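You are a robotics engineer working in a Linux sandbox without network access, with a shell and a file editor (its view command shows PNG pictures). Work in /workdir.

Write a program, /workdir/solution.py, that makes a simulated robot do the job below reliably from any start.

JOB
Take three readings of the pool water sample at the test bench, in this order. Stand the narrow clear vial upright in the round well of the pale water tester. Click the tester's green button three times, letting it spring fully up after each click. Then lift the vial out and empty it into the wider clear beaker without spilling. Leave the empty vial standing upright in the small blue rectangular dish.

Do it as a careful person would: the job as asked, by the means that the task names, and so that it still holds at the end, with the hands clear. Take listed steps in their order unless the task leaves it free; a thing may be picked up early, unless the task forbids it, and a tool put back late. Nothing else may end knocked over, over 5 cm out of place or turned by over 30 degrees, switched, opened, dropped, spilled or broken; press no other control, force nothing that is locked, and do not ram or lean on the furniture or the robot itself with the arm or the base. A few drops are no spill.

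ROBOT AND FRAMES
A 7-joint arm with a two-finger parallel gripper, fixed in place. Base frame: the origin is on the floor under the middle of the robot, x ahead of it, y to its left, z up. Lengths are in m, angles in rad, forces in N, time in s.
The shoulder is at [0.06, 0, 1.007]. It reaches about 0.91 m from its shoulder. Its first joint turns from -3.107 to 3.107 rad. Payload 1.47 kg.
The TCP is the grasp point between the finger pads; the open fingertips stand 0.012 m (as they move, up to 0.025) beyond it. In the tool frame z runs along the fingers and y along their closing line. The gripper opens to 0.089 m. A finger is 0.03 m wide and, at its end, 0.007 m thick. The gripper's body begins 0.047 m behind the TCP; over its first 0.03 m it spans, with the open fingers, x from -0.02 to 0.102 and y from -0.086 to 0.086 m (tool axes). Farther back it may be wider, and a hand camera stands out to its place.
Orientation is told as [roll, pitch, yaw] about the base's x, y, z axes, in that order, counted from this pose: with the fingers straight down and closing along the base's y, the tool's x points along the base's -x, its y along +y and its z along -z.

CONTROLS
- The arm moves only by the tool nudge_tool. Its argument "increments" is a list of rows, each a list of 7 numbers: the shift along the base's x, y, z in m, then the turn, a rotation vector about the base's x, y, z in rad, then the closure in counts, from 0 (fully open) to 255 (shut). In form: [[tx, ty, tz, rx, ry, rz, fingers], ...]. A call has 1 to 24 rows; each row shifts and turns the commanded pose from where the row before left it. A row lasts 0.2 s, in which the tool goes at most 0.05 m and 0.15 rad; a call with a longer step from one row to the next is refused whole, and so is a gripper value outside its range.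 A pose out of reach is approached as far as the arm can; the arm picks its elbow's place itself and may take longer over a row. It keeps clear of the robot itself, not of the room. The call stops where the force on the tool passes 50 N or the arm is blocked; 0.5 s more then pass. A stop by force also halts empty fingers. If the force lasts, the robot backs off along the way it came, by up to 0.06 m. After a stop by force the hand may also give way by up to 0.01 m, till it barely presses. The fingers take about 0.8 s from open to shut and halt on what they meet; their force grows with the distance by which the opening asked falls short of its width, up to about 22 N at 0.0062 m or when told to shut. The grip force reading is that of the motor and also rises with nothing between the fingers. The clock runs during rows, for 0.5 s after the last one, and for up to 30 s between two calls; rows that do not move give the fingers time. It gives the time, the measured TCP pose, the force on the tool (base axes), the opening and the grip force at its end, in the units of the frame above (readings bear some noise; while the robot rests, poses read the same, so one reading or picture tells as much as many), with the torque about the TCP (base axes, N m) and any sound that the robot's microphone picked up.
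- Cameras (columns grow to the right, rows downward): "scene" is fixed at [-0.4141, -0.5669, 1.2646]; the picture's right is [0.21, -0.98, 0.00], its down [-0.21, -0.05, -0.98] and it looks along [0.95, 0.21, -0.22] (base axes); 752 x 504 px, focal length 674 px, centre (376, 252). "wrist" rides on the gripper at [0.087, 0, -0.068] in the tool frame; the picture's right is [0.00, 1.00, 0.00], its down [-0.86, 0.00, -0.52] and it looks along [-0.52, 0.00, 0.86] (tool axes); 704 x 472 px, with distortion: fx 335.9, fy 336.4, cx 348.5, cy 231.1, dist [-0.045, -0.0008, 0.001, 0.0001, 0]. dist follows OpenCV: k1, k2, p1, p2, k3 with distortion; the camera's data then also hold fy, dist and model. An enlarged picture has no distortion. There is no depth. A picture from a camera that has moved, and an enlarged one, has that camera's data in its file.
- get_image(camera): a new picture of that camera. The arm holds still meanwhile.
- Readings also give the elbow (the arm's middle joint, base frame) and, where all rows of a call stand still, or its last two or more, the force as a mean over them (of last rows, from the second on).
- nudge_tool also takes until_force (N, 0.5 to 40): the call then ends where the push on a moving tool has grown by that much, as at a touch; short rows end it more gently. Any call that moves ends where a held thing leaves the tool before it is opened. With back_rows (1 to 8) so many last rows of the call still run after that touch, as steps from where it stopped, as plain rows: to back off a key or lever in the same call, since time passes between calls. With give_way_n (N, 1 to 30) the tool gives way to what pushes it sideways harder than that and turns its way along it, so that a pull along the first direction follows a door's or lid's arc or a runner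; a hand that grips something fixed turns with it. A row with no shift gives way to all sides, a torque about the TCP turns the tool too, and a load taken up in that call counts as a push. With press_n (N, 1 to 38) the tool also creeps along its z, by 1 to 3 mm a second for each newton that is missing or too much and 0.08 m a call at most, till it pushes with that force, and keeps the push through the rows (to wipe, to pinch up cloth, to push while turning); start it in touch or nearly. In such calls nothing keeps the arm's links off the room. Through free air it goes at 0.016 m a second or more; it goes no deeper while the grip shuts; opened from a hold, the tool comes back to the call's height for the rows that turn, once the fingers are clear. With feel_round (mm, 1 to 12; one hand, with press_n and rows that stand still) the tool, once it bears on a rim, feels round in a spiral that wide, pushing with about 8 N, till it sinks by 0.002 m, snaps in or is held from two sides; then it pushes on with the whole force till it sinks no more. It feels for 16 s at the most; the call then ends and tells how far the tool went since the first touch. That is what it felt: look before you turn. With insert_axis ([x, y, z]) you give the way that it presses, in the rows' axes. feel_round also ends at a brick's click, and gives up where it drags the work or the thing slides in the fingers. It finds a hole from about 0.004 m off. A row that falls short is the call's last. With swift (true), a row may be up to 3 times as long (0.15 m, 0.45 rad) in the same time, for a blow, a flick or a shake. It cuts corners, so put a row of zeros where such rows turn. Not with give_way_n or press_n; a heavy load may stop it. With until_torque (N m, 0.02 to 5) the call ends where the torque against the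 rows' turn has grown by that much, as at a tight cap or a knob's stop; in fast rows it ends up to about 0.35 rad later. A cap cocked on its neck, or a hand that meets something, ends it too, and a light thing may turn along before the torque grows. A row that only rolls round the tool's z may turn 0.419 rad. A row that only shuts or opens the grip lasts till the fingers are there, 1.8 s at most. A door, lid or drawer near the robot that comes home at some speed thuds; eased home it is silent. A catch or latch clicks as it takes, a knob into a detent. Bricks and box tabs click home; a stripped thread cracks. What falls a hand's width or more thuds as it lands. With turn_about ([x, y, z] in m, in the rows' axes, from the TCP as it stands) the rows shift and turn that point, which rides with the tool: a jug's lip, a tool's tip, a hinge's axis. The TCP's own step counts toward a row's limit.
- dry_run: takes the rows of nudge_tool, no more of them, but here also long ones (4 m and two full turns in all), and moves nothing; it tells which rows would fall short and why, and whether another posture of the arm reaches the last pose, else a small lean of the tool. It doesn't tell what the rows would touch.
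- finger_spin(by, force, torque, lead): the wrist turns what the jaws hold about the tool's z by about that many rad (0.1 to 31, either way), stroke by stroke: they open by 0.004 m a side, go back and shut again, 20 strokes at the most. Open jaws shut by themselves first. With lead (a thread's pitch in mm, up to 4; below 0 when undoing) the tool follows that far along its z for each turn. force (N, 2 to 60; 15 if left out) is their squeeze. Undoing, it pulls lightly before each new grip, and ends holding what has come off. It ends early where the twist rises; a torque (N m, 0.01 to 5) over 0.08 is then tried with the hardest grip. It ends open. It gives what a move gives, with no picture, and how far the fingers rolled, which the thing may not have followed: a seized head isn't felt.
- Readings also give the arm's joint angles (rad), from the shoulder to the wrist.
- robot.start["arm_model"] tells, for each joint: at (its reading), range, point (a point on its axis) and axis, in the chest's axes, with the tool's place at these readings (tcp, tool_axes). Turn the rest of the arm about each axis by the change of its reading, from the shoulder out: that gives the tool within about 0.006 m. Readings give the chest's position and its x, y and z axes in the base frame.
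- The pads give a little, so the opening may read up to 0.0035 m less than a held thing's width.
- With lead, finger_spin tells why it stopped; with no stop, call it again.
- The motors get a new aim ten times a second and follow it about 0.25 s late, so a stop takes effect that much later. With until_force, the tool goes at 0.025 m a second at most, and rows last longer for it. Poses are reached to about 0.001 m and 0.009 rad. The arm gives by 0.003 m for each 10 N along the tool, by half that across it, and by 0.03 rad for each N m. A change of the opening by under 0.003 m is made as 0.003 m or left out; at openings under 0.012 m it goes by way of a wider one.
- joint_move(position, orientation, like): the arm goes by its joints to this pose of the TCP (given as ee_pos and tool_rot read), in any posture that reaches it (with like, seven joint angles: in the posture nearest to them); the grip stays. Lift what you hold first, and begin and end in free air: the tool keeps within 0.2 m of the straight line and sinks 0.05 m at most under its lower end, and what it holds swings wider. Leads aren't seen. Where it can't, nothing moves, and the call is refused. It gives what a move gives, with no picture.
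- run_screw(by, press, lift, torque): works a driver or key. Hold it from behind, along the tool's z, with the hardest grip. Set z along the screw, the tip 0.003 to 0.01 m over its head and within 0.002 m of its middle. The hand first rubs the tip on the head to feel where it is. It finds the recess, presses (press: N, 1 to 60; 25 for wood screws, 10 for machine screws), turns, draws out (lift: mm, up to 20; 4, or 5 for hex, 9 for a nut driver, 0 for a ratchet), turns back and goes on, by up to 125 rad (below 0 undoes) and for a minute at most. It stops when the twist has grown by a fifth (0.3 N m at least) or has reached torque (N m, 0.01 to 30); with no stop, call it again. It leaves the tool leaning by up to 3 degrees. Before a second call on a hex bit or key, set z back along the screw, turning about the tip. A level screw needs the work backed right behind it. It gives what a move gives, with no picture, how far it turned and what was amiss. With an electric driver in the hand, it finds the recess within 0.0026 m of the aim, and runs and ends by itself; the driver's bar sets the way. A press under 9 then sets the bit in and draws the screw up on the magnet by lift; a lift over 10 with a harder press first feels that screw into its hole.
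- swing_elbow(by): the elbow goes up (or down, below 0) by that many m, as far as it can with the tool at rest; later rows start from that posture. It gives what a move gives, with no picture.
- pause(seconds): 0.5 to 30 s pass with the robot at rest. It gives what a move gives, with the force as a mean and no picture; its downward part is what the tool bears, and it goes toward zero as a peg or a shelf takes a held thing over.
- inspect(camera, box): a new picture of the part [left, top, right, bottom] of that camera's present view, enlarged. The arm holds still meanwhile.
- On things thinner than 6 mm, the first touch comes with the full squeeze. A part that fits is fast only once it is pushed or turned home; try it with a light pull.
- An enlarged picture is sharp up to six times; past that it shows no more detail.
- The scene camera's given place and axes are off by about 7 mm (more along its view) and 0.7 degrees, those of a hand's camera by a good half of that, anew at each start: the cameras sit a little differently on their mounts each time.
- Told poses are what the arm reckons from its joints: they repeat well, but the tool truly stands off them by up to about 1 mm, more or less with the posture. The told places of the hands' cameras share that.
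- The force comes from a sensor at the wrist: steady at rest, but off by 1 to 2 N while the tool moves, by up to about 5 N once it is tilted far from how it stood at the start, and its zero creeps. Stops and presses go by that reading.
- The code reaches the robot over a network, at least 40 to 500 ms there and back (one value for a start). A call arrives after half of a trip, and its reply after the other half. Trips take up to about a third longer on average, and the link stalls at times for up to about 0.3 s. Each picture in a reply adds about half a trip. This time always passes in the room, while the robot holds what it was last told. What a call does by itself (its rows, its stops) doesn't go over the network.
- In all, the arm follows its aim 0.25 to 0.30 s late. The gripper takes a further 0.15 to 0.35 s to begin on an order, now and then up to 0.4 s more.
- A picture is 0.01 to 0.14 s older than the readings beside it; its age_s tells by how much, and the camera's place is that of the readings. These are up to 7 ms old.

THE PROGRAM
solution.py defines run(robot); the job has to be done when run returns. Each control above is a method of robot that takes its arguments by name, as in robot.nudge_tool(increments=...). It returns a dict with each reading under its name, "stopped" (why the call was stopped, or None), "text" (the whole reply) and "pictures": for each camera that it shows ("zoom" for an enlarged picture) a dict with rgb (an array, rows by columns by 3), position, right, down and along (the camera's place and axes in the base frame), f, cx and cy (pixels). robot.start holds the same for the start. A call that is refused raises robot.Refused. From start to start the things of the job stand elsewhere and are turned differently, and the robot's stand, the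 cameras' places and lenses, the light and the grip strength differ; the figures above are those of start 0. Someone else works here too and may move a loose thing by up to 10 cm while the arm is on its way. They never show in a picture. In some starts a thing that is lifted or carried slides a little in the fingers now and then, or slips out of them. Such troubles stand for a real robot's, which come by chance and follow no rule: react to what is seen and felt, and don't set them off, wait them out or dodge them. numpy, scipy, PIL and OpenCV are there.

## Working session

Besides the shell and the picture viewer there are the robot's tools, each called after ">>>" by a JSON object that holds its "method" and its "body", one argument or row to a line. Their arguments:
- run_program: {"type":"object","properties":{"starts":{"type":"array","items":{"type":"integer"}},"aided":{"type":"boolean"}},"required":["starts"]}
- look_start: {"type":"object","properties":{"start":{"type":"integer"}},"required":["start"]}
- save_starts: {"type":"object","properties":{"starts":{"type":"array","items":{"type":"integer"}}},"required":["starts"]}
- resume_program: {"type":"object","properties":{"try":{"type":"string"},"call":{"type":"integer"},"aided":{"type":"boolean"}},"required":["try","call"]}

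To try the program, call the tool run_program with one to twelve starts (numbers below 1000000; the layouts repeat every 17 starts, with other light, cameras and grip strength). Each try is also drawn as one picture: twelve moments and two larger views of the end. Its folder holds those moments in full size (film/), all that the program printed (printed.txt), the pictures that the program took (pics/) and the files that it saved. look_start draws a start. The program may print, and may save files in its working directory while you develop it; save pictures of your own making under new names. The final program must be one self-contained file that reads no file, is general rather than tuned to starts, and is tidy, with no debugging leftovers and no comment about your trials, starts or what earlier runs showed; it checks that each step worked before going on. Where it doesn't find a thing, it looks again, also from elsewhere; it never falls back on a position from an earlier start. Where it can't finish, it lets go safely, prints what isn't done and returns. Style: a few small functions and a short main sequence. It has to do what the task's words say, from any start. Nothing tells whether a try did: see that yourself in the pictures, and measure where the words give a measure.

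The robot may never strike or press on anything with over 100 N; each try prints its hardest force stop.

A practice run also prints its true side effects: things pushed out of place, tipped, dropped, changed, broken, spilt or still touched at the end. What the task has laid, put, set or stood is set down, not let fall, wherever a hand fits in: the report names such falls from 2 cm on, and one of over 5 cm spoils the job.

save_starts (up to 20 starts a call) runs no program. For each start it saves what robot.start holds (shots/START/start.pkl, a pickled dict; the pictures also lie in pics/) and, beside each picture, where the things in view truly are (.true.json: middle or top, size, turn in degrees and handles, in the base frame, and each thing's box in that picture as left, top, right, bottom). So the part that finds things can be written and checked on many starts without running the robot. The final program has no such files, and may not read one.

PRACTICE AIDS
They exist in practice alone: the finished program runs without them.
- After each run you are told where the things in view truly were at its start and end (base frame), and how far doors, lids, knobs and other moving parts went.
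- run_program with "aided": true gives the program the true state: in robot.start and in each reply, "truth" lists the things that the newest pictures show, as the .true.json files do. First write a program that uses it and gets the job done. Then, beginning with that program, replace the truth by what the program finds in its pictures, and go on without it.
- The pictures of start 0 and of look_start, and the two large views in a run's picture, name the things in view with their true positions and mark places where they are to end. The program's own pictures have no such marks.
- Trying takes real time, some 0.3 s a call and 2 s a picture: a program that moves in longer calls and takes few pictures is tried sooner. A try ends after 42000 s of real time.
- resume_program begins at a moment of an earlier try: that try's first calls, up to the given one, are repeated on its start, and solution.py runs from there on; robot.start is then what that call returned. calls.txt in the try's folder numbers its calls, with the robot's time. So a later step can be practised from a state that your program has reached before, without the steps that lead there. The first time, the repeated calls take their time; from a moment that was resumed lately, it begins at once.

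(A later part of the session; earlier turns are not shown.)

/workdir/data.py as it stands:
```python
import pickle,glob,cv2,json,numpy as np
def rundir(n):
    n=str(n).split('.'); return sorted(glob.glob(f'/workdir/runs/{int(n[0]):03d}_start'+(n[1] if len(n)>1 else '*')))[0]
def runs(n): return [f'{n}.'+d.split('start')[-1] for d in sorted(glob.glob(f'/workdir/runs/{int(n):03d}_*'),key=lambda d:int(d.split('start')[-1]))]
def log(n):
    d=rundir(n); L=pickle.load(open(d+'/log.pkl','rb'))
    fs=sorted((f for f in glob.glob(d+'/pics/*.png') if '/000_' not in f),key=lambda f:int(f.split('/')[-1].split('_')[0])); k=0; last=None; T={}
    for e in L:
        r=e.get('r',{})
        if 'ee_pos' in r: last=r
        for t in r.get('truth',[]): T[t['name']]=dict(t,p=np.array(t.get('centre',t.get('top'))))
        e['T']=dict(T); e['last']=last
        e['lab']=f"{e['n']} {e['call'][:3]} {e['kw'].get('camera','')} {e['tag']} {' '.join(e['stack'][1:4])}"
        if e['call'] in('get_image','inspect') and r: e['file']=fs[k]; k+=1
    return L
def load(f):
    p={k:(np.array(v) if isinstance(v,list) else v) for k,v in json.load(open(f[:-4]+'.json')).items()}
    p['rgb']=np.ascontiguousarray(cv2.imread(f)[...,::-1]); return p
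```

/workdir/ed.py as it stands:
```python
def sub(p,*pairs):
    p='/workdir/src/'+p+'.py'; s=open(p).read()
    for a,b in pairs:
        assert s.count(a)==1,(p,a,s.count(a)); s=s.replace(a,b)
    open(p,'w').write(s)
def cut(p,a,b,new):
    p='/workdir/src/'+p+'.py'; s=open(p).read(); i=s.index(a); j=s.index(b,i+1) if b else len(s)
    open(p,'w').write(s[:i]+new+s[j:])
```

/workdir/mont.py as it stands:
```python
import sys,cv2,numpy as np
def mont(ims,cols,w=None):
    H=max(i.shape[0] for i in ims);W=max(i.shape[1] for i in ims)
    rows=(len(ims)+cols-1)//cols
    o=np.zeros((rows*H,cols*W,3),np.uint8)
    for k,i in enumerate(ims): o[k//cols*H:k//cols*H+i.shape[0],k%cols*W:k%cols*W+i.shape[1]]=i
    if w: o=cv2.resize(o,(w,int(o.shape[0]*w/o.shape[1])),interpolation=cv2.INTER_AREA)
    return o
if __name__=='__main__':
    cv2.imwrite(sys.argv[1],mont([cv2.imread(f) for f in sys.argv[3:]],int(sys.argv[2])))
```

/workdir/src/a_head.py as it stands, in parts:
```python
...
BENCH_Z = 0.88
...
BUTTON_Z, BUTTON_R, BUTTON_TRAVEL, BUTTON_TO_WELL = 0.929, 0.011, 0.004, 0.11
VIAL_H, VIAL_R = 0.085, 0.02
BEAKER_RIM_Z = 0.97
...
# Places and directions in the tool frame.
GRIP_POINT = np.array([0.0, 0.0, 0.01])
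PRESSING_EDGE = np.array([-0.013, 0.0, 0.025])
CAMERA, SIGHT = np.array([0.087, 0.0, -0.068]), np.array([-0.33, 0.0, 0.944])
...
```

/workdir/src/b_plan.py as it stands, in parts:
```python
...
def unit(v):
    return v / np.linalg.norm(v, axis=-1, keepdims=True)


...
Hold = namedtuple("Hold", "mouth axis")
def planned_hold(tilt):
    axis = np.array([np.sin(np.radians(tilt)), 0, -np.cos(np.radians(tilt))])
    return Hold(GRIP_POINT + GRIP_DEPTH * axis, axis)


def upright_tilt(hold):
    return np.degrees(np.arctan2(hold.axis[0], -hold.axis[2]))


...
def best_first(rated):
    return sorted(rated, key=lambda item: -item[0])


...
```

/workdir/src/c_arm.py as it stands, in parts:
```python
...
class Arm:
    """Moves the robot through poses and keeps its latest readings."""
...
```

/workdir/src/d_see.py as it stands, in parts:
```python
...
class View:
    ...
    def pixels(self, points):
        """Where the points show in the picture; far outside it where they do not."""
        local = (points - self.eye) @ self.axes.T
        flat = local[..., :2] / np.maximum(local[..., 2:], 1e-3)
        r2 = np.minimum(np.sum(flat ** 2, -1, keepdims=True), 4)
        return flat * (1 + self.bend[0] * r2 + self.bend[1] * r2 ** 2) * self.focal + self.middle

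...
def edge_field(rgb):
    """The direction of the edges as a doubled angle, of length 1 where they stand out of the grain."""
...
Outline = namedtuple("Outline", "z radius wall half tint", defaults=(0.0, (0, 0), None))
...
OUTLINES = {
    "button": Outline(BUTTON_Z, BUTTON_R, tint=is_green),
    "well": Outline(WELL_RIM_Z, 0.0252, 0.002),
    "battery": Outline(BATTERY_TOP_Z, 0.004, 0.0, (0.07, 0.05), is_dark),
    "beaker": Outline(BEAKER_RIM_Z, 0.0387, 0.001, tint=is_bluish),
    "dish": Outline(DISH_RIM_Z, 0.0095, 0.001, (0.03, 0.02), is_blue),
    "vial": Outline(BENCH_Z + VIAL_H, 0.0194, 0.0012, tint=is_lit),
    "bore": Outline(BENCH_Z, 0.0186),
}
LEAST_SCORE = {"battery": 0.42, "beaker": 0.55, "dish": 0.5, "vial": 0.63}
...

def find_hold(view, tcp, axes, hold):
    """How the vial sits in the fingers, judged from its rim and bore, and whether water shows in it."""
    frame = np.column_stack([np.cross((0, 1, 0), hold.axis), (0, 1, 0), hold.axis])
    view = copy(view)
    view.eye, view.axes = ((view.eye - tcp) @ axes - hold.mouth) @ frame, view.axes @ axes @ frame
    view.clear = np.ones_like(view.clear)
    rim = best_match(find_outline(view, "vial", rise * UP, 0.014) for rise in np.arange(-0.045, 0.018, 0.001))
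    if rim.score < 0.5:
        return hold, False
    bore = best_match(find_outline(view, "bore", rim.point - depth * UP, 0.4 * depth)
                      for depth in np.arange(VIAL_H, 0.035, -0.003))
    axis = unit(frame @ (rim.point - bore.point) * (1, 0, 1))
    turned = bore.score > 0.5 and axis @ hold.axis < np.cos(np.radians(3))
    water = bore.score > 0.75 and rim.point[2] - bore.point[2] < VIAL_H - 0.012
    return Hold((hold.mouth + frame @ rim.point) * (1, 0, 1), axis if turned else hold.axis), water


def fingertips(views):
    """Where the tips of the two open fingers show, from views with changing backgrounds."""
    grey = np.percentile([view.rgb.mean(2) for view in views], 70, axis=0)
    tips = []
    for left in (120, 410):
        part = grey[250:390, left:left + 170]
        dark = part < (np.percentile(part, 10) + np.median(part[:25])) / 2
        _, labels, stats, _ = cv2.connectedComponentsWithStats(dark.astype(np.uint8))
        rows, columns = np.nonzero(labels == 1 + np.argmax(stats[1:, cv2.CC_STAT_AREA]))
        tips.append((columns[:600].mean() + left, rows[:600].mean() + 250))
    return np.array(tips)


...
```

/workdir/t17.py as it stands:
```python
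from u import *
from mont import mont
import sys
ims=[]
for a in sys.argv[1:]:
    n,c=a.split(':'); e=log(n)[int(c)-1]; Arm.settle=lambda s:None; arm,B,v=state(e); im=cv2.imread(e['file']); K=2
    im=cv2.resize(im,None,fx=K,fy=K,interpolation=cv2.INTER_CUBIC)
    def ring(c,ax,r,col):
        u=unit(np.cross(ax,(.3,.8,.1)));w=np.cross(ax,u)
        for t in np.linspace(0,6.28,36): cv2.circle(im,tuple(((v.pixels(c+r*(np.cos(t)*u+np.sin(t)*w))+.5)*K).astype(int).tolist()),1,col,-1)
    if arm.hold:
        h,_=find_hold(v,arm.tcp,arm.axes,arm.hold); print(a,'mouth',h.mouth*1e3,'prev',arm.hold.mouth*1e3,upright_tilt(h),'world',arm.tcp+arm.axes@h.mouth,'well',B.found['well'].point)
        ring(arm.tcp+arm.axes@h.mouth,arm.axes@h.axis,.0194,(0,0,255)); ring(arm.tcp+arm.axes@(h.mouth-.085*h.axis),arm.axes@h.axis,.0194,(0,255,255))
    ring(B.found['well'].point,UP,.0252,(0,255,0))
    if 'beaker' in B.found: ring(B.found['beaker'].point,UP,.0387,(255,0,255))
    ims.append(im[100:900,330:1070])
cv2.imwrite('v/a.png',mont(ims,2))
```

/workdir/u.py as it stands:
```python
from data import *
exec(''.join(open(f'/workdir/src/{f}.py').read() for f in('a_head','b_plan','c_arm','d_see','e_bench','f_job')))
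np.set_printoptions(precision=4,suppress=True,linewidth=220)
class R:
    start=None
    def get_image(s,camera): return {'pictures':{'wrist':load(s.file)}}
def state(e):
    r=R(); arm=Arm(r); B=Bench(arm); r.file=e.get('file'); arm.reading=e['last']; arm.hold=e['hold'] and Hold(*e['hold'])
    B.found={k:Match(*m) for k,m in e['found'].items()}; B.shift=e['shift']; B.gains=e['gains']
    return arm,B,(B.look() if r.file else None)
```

```bash
cd /workdir && sed -i 's/ims.append(im\[100:900,330:1070\])/ims.append(im[400:944,450:950])/; s/mont(ims,2)/mont(ims,3)/' t17.py; python t17.py 18.124:104 18.124:112 18.124:117 18.124:142 18.124:182 18.157:121 18.157:125 18.157:151 18.157:189 2>&1 | tail -9
```

```text
18.124:104 mouth [16.1331  0.     -9.2222] prev [17.928   0.     -8.8416] 45.0 world [0.3674 0.6407 1.0606] well [0.3363 0.5761 0.928 ]
18.124:112 mouth [ 14.8351   0.     -10.5203] prev [16.1331  0.     -9.2222] 60.8963450657738 world [0.3497 0.6296 1.0615] well [0.3363 0.5761 0.928 ]
18.124:117 mouth [ 16.2239   0.     -10.0814] prev [ 14.8351   0.     -10.5203] 65.49159400234976 world [0.3382 0.5777 1.0425] well [0.3363 0.5761 0.928 ]
18.124:142 mouth [ 12.0676   0.     -11.9661] prev [ 11.1988   0.     -11.461 ] 70.1886076849542 world [0.3361 0.573  1.0141] well [0.3363 0.5761 0.928 ]
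18.124:182 mouth [  6.2108   0.     -14.5387] prev [  8.0738   0.     -15.2661] 75.1697322850643 world [0.337  0.5733 1.0129] well [0.3363 0.5761 0.928 ]
18.157:121 mouth [ 17.0506   0.     -11.6844] prev [ 21.364    0.     -11.2111] 43.36451277139466 world [0.3851 0.1173 1.0257] well [0.6203 0.2913 0.928 ]
18.157:125 mouth [ 16.5207   0.     -12.1849] prev [ 17.0506   0.     -11.6844] 43.36451277139466 world [0.3863 0.1153 0.9698] well [0.6203 0.2913 0.928 ]
18.157:151 mouth [-9.376  -0.      2.0382] prev [ 16.603   -0.     -10.1665] 24.3997204272816 world [0.3727 0.1179 1.0006] well [0.6203 0.2913 0.928 ]
18.157:189 mouth [20.6841  0.     -7.3541] prev [20.6938 -0.     -7.3426] 50.0 world [0.3872 0.1154 1.0286] well [0.6203 0.2913 0.928 ]
```

View /workdir/v/a.png

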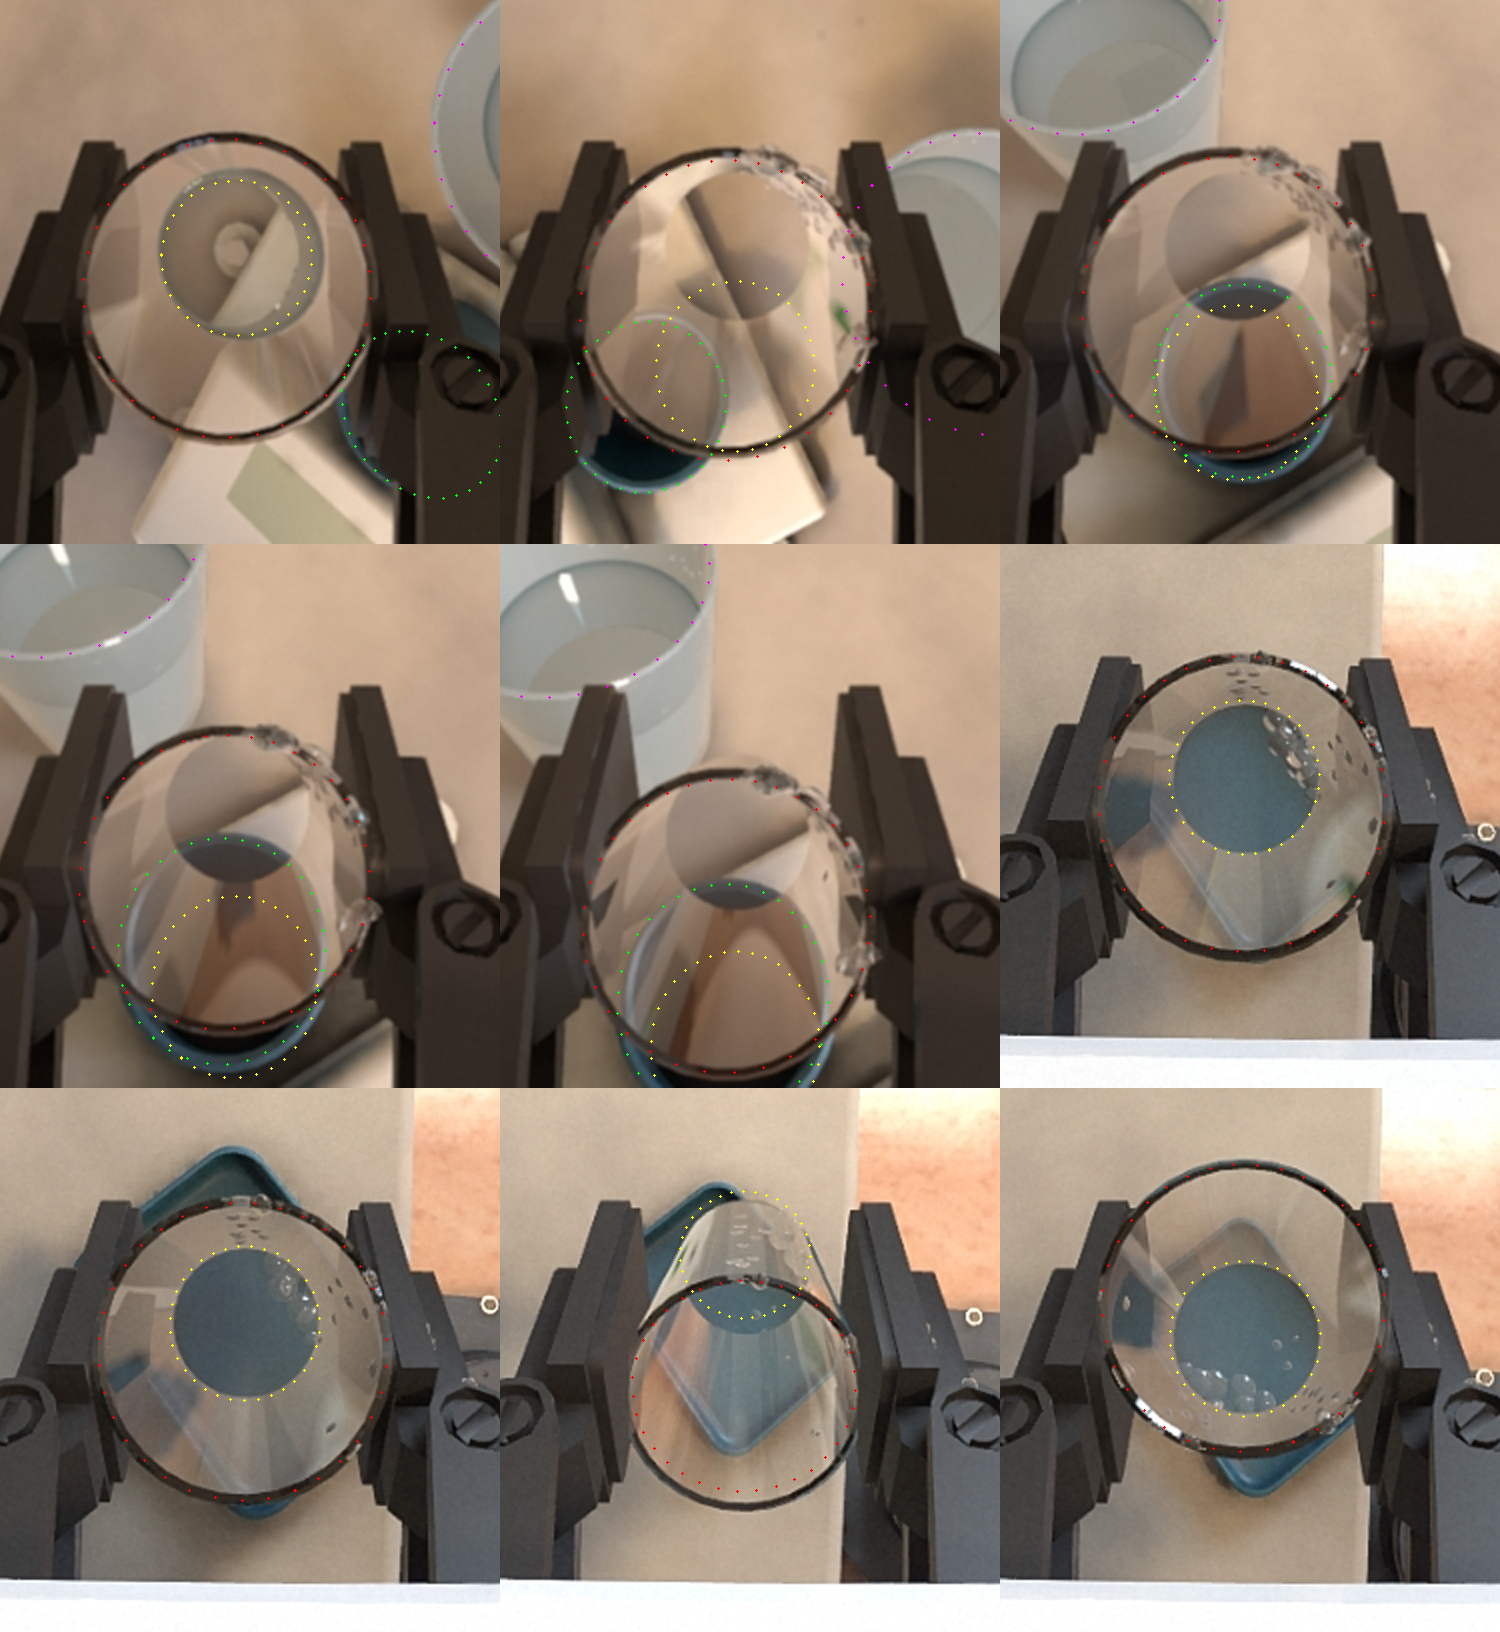

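```bash
cd /workdir && cp src/d_see.py v/d_see_old.py && python - <<'E'
from ed import *
cut('d_see','def find_hold(','def fingertips(','''def ring_scores(view, edges, centres, axis, radius):
    """How well circles about this axis, which is square to the tool's y, lie on the picture's edges."""
    turn, side = np.linspace(0, 2 * np.pi, 40, endpoint=False)[:, None], np.array([0, 1, 0])
    at = view.pixels(centres[:, None] + radius * (np.cos(turn) * side + np.sin(turn) * np.cross(side, axis)))
    way = np.roll(at, 1, 1) - np.roll(at, -1, 1)
    angle = 2 * np.arctan2(way[..., 0], -way[..., 1])
    cos, sin = (cv2.remap(edge, at.astype(np.float32), None, cv2.INTER_LINEAR) for edge in edges)
    return np.mean(cos * np.cos(angle) + sin * np.sin(angle), 1)


def find_hold(view, tcp, axes, hold):
    """How the vial sits in the fingers, judged from its rim and bore, and whether water shows in it."""
    view, edges = copy(view), edge_field(view.rgb)
    view.eye, view.axes = (view.eye - tcp) @ axes, view.axes @ axes
    sight = unit(hold.mouth - CAMERA)
    shifts = np.mgrid[-0.018:0.045:0.0015, -0.025:0.02:0.0005].reshape(2, -1).T
    mouths = hold.mouth + shifts @ [sight, np.cross((0, 1, 0), -sight)]
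    inside = np.mgrid[0.04:VIAL_H + 0.001:0.003, -0.001:0.0015:0.001].reshape(2, -1).T
    fits = []
    for turn in np.arange(-27, 19, 1.5):
        axis = planned_hold(upright_tilt(hold) + turn).axis
        rims = ring_scores(view, edges, mouths, axis, OUTLINES["vial"].radius)
        mouth = np.average(mouths, 0, np.maximum(rims - 0.9 * rims.max(), 1e-12))
        bores = ring_scores(view, edges, mouth + inside @ [-axis, (0, 1, 0)], axis, BORE_R)
        water = bores.max() > 0.75 and inside[np.argmax(bores), 0] < VIAL_H - 0.012
        fits.append((rims.max() + bores.max() - 0.008 * abs(turn), Hold(mouth, axis), water, rims.max(), bores.max(), inside[np.argmax(bores), 0]))
    return best_first(fits)


''')
sub('d_see',('''    "bore": Outline(BENCH_Z, 0.0186),\n''',''))
sub('a_head',('VIAL_H, VIAL_R = 0.085, 0.02','VIAL_H, VIAL_R, BORE_R = 0.085, 0.02, 0.0186'))
E
cat > t21.py <<'E'
from u import *
import sys,time
Arm.settle=lambda s:None
def do(n):
    o=[]; h0=None
    for e in log(n):
        if not e.get('hold'): h0=None; continue
        h0=h0 or Hold(*e['hold'])
        if 'file' in e and len(o)<22:
            arm,B,v=state(e); t=time.time(); F=find_hold(v,arm.tcp,arm.axes,h0); t=time.time()-t; s,h,w,r,b,d=F[0]
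            alt=[f for f in F if abs(upright_tilt(f[1])-upright_tilt(h))>5][0]
            o.append('%d:%.0f/%.0f r%.0f b%.0f d%.0f m%.0f%s'%(e['n'],(h.mouth-GRIP_POINT)@h.axis*1e3,upright_tilt(h),r*100,b*100,d*1e3,(s-alt[0])*100,'W'*int(w))); h0=h
    return n+' %.1fs '%t+'|'.join(o)
from multiprocessing import Pool
with Pool(2) as P: print(*P.map(do,[n for k in sys.argv[1].split(',') for n in (runs(k) if '.' not in k else [k])],1),sep='\n')
E
export OMP_NUM_THREADS=1 OPENBLAS_NUM_THREADS=1; python t21.py 18,17.169,16.156,16.157,10.134
```

```text
18.124 0.4s 45:26/40 r94 b94 d61 m31W|48:26/40 r94 b95 d61 m32W|51:25/40 r96 b94 d61 m31W|55:24/40 r98 b96 d61 m32W|59:24/40 r96 b95 d79 m35|93:25/45 r99 b93 d79 m44|96:25/45 r98 b93 d79 m50|99:24/45 r98 b92 d79 m49|104:24/42 r98 b91 d61 m33W|112:22/42 r86 b55 d85 m17|117:23/42 r79 b65 d82 m16|129:-0/23 r71 b65 d49 m12|142:-1/21 r79 b55 d49 m23|155:2/15 r73 b53 d49 m5|169:5/15 r72 b54 d49 m10|182:1/21 r72 b59 d52 m2|199:6/15 r49 b59 d46 m17|204:3/15 r53 b52 d49 m15|209:1/17 r51 b45 d49 m12|214:4/9 r56 b40 d49 m5|219:10/6 r56 b42 d46 m8|224:10/6 r54 b42 d46 m9
18.134 0.4s 43:6/40 r94 b92 d58 m36W|47:7/40 r93 b93 d58 m39W|65:27/40 r93 b93 d58 m39W|68:28/40 r90 b92 d58 m36W|71:28/40 r87 b90 d58 m30W|75:25/40 r87 b89 d82 m15|85:22/40 r94 b81 d67 m8W|119:28/50 r94 b97 d82 m43|122:28/50 r95 b98 d82 m56|125:29/50 r93 b97 d82 m55|131:27/48 r95 b84 d61 m39W|139:26/48 r83 b41 d73 m18|143:29/50 r73 b48 d85 m17|147:28/50 r68 b82 d85 m42|151:28/50 r75 b91 d85 m62
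18.157 0.4s 44:25/40 r97 b97 d58 m36W|47:25/40 r96 b96 d58 m36W|50:25/40 r96 b97 d58 m35W|54:24/40 r98 b95 d58 m32W|59:24/40 r98 b95 d79 m39|93:24/50 r98 b96 d79 m31|96:24/50 r98 b96 d79 m34|99:24/50 r98 b97 d82 m31|104:25/50 r96 b92 d55 m43W|112:26/46 r88 b38 d82 m1|117:26/46 r85 b63 d79 m25|121:25/42 r91 b73 d79 m37|125:24/42 r94 b83 d79 m42|145:23/42 r93 b75 d79 m35|148:24/42 r90 b72 d79 m33|151:2/39 r90 b60 d43 m11|155:7/21 r92 b62 d73 m5|174:24/50 r95 b87 d82 m47|177:24/50 r96 b76 d82 m36|180:24/50 r96 b80 d82 m38|185:24/50 r95 b43 d82 m7|189:24/50 r90 b82 d82 m34
18.162 0.4s 44:27/42 r96 b91 d58 m23W|47:26/42 r96 b90 d58 m25W|51:27/40 r97 b94 d55 m29W|55:26/42 r98 b95 d82 m21|59:26/42 r98 b97 d79 m37|93:26/45 r98 b91 d70 m36W|96:26/46 r96 b94 d82 m37|99:26/46 r98 b95 d82 m43|104:21/39 r95 b83 d58 m27W|111:22/39 r93 b83 d58 m38W|119:21/40 r87 b58 d85 m41|124:22/34 r92 b47 d73 m13|128:21/34 r91 b80 d73 m40|132:21/34 r87 b82 d73 m37
18.169 0.4s 43:27/40 r87 b88 d58 m34W|46:27/40 r88 b86 d58 m30W|49:28/40 r89 b89 d58 m35W|53:25/40 r95 b94 d79 m35|58:27/40 r87 b94 d79 m43|92:25/45 r96 b96 d79 m41|95:25/45 r97 b96 d79 m54|98:25/45 r93 b96 d82 m58|103:27/44 r89 b76 d61 m30W|111:28/44 r85 b62 d82 m29|115:28/44 r78 b46 d85 m15|119:25/44 r87 b90 d82 m51|123:27/44 r81 b90 d85 m52
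17.169 0.5s 43:28/40 r90 b88 d58 m32W|47:27/40 r90 b95 d79 m32|52:26/40 r93 b96 d82 m43|86:25/45 r94 b96 d82 m52|91:28/44 r90 b75 d58 m26|99:27/42 r83 b57 d85 m24|103:25/38 r91 b33 d40 m12|107:26/36 r83 b62 d76 m34|111:27/33 r67 b55 d79 m17|129:29/45 r86 b75 d85 m44|133:25/45 r89 b53 d82 m27|137:27/45 r84 b83 d82 m52|141:28/45 r83 b78 d82 m55
16.156 0.4s 39:29/28 r94 b69 d55 m14|43:28/28 r94 b66 d58 m12|47:29/28 r95 b76 d67 m20W|52:28/28 r95 b76 d79 m14|56:29/28 r94 b75 d58 m10|61:29/28 r93 b76 d55 m13W|65:29/28 r96 b76 d67 m10W|70:29/28 r95 b78 d55 m16W|74:29/30 r94 b79 d70 m8W|79:29/30 r93 b77 d76 m13|84:29/30 r95 b79 d70 m14W|89:29/28 r92 b80 d52 m5W|93:30/28 r94 b79 d55 m6W|98:29/28 r93 b80 d52 m6W|103:30/28 r94 b78 d55 m10W|108:29/30 r93 b79 d55 m8W|113:30/30 r92 b78 d67 m7W|117:29/32 r95 b82 d70 m8W|122:30/32 r94 b83 d70 m7W|127:29/32 r93 b83 d70 m9W
16.157 0.5s 39:-15/36 r96 b76 d85 m1|43:-16/34 r97 b84 d67 m7W|61:28/28 r93 b80 d55 m5W|65:26/28 r95 b72 d73 m7|69:28/28 r94 b79 d70 m20W|103:25/50 r97 b96 d79 m32|108:25/50 r96 b89 d55 m40W|116:25/50 r83 b48 d85 m13|121:25/50 r87 b67 d82 m31|125:25/50 r86 b95 d85 m56|129:25/50 r85 b97 d85 m56
10.134 0.4s 56:29/40 r91 b91 d58 m32W|60:27/40 r96 b95 d79 m26|64:28/40 r91 b94 d79 m33|98:27/50 r97 b95 d58 m45W|103:26/48 r97 b90 d55 m53W|111:30/44 r80 b40 d85 m7|115:28/42 r89 b46 d85 m23|119:28/42 r84 b86 d85 m52|123:27/42 r90 b87 d85 m56
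```

```bash
cd /workdir && python - <<'E'
from ed import *
cut('d_see','def ring_scores(','def fingertips(','''def slope_field(rgb):
    """The way in which the picture gets brighter, of length 1 where that stands out of the grain."""
    slope = np.dstack(np.gradient(cv2.GaussianBlur(rgb.mean(2), (0, 0), 0.9))[::-1])
    strength = np.sum(slope ** 2, 2, keepdims=True)
    return slope / np.sqrt(strength + 4 * np.percentile(strength, 40) + 0.5)


def ring_slopes(view, slopes, centres, axis):
    """The slopes round circles as wide as the vial's bore, as complex numbers with the real part inward."""
    turn = np.linspace(0, 2 * np.pi, 48, endpoint=False)[:, None]
    ring = BORE_R * (np.cos(turn) * ACROSS + np.sin(turn) * np.cross(ACROSS, axis))
    at = view.pixels(centres[:, None] + ring).astype(np.float32)
    inward = unit(at.mean(1, keepdims=True) - at)
    return (cv2.remap(slopes, at, None, cv2.INTER_LINEAR) @ (1, 1j)) / (inward @ (1, 1j))


def find_hold(view, tcp, axes, hold):
    """How the vial sits in the fingers, judged from its dark rim and its bore, and whether water shows in it."""
    view, slopes = copy(view), slope_field(view.rgb).astype(np.float32)
    view.eye, view.axes = (view.eye - tcp) @ axes, view.axes @ axes
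    sight = unit(hold.mouth - CAMERA)
    shifts = np.mgrid[-0.018:0.045:0.0015, -0.02:0.025:0.0005].reshape(2, -1).T
    mouths = hold.mouth + shifts @ [sight, np.cross(ACROSS, sight)]
    inside = np.mgrid[0.046:VIAL_H + 0.001:0.003, -0.001:0.0015:0.001].reshape(2, -1).T
    fits = []
    for turn in np.arange(-27, 19, 1.5):
        axis = planned_hold(upright_tilt(hold) + turn).axis
        rims = np.mean(ring_slopes(view, slopes, mouths, axis).real ** 3, 1)
        mouth = np.average(mouths, 0, np.maximum(rims - 0.9 * rims.max(), 1e-12))
        bores = np.mean(ring_slopes(view, slopes, mouth + inside @ [-axis, ACROSS], axis) ** 2, 1).real
        water = bores.max() > 0.7 and inside[np.argmax(bores), 0] < VIAL_H - 0.014
        fits.append((rims.max() + bores.max() - 0.008 * abs(turn), Hold(mouth, axis), water, rims.max(), bores.max(), inside[np.argmax(bores), 0]))
    return best_first(fits)


''')
sub('a_head',('GRIP_POINT = np','ACROSS = np.array([0.0, 1.0, 0.0])\nGRIP_POINT = np'))
E
export OMP_NUM_THREADS=1 OPENBLAS_NUM_THREADS=1; python t21.py 18,17.169,16.156,16.157,10.134
```

```text
18.124 1.0s 45:27/40 r82 b87 d61 m44W|48:27/40 r85 b87 d58 m47W|51:27/40 r94 b92 d61 m48W|55:27/40 r98 b96 d61 m45W|59:27/40 r92 b90 d61 m50W|93:28/45 r97 b88 d58 m52W|96:27/45 r94 b91 d61 m63W|99:27/45 r88 b89 d61 m60W|104:27/44 r98 b80 d64 m30W|112:26/42 r91 b54 d85 m28|117:26/42 r86 b68 d85 m33|129:24/42 r89 b64 d85 m43|142:24/42 r84 b64 d85 m44|155:23/42 r85 b58 d85 m48|169:23/42 r80 b60 d79 m46|182:24/42 r82 b60 d82 m54|199:22/45 r77 b53 d82 m37|204:22/45 r79 b59 d82 m40|209:23/44 r76 b58 d76 m42|214:22/45 r75 b65 d82 m31|219:22/45 r79 b75 d85 m48|224:22/45 r80 b76 d85 m60
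18.134 1.1s 43:9/40 r84 b84 d58 m52W|47:9/40 r93 b89 d58 m54W|65:28/42 r78 b76 d64 m37W|68:29/42 r72 b85 d61 m45W|71:29/40 r58 b76 d58 m28W|75:28/40 r75 b86 d61 m32W|85:27/36 r92 b73 d70 m7W|119:30/50 r88 b98 d82 m61|122:30/50 r86 b98 d82 m66|125:30/50 r74 b96 d82 m56|131:30/48 r81 b72 d67 m37W|139:29/50 r74 b35 d85 m8|143:28/50 r45 b38 d82 m4|147:27/50 r43 b61 d85 m35|151:28/50 r50 b76 d85 m53
18.157 1.0s 44:28/40 r96 b93 d58 m45W|47:27/40 r97 b94 d58 m47W|50:28/40 r97 b90 d58 m42W|54:28/42 r97 b93 d85 m37|59:27/42 r98 b88 d85 m45|93:28/50 r97 b93 d58 m40W|96:28/50 r98 b93 d58 m46W|99:28/50 r97 b90 d58 m35W|104:28/50 r93 b75 d61 m39W|112:29/46 r88 b30 d85 m5|117:30/46 r80 b50 d82 m27|121:29/42 r91 b50 d82 m20|125:28/44 r92 b57 d85 m22|145:27/44 r89 b57 d85 m34|148:27/44 r85 b59 d85 m42|151:10/26 r93 b51 d76 m12|155:11/23 r84 b63 d76 m34|174:27/50 r94 b91 d82 m58|177:28/50 r94 b85 d85 m44|180:27/50 r95 b85 d82 m48|185:27/50 r94 b50 d85 m16|189:28/50 r79 b92 d85 m43
18.162 1.0s 44:29/42 r91 b91 d61 m36W|47:29/42 r89 b91 d61 m35W|51:29/42 r97 b96 d61 m42W|55:29/42 r96 b94 d85 m39|59:29/42 r96 b91 d82 m49|93:29/46 r95 b94 d85 m41|96:29/46 r94 b98 d85 m49|99:29/46 r98 b97 d85 m59|104:24/40 r97 b72 d64 m46W|111:24/40 r92 b75 d64 m50W|119:24/40 r90 b45 d85 m30|124:24/36 r85 b43 d79 m15|128:24/36 r79 b75 d79 m39|132:24/36 r72 b82 d76 m38
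18.169 1.1s 43:28/40 r81 b79 d58 m35W|46:28/40 r64 b74 d58 m28W|49:28/40 r79 b85 d58 m40W|53:28/40 r95 b96 d58 m45W|58:28/40 r85 b91 d58 m51W|92:28/45 r94 b95 d82 m55|95:28/45 r85 b97 d82 m66|98:28/45 r95 b93 d85 m64|103:28/44 r88 b68 d61 m28|111:28/44 r83 b55 d85 m22|115:28/44 r78 b42 d85 m19|119:28/44 r82 b88 d82 m50|123:28/44 r89 b92 d82 m68
17.169 1.0s 43:28/40 r80 b84 d58 m45W|47:28/40 r93 b94 d58 m47W|52:29/40 r96 b91 d82 m67|86:29/45 r96 b98 d85 m63|91:28/44 r91 b65 d61 m43|99:28/42 r69 b55 d85 m21|103:28/36 r85 b36 d76 m10|107:28/36 r86 b61 d76 m59|111:29/33 r66 b50 d76 m26|129:28/45 r81 b73 d85 m48|133:28/45 r90 b52 d85 m34|137:28/45 r89 b79 d82 m61|141:28/45 r67 b80 d85 m57
16.156 1.0s 39:29/30 r82 b64 d58 m29|43:29/28 r92 b59 d73 m20|47:29/30 r94 b73 d73 m42|52:29/30 r92 b71 d82 m25|56:30/30 r89 b70 d70 m30|61:30/28 r91 b71 d55 m15W|65:30/30 r96 b73 d70 m27W|70:30/28 r94 b77 d52 m26W|74:30/30 r94 b73 d70 m22W|79:30/30 r83 b74 d82 m10|84:30/30 r86 b76 d70 m23W|89:29/30 r95 b72 d85 m20|93:30/30 r95 b74 d67 m20W|98:30/30 r94 b75 d67 m18W|103:30/32 r86 b72 d73 m19|108:30/30 r89 b77 d52 m17W|113:30/30 r88 b74 d67 m12W|117:30/32 r96 b77 d70 m14W|122:30/32 r95 b74 d70 m11W|127:30/32 r91 b75 d58 m8W
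16.157 1.1s 39:-14/36 r90 b66 d85 m0|43:-13/34 r97 b72 d67 m9W|61:29/30 r93 b78 d58 m17W|65:29/28 r94 b63 d73 m12|69:29/28 r91 b73 d70 m30W|103:28/50 r95 b92 d58 m41W|108:28/50 r92 b74 d61 m32W|116:28/50 r77 b39 d85 m12|121:28/50 r86 b63 d85 m37|125:28/50 r85 b96 d85 m65|129:28/50 r84 b97 d85 m65
10.134 1.0s 56:28/40 r54 b86 d58 m37W|60:30/40 r92 b87 d58 m63W|64:29/42 r52 b96 d85 m27|98:30/50 r97 b90 d58 m45W|103:28/48 r87 b74 d64 m49W|111:29/42 r47 b30 d76 m6|115:30/42 r77 b42 d85 m35|119:30/42 r77 b82 d85 m65|123:30/42 r78 b85 d85 m62
```

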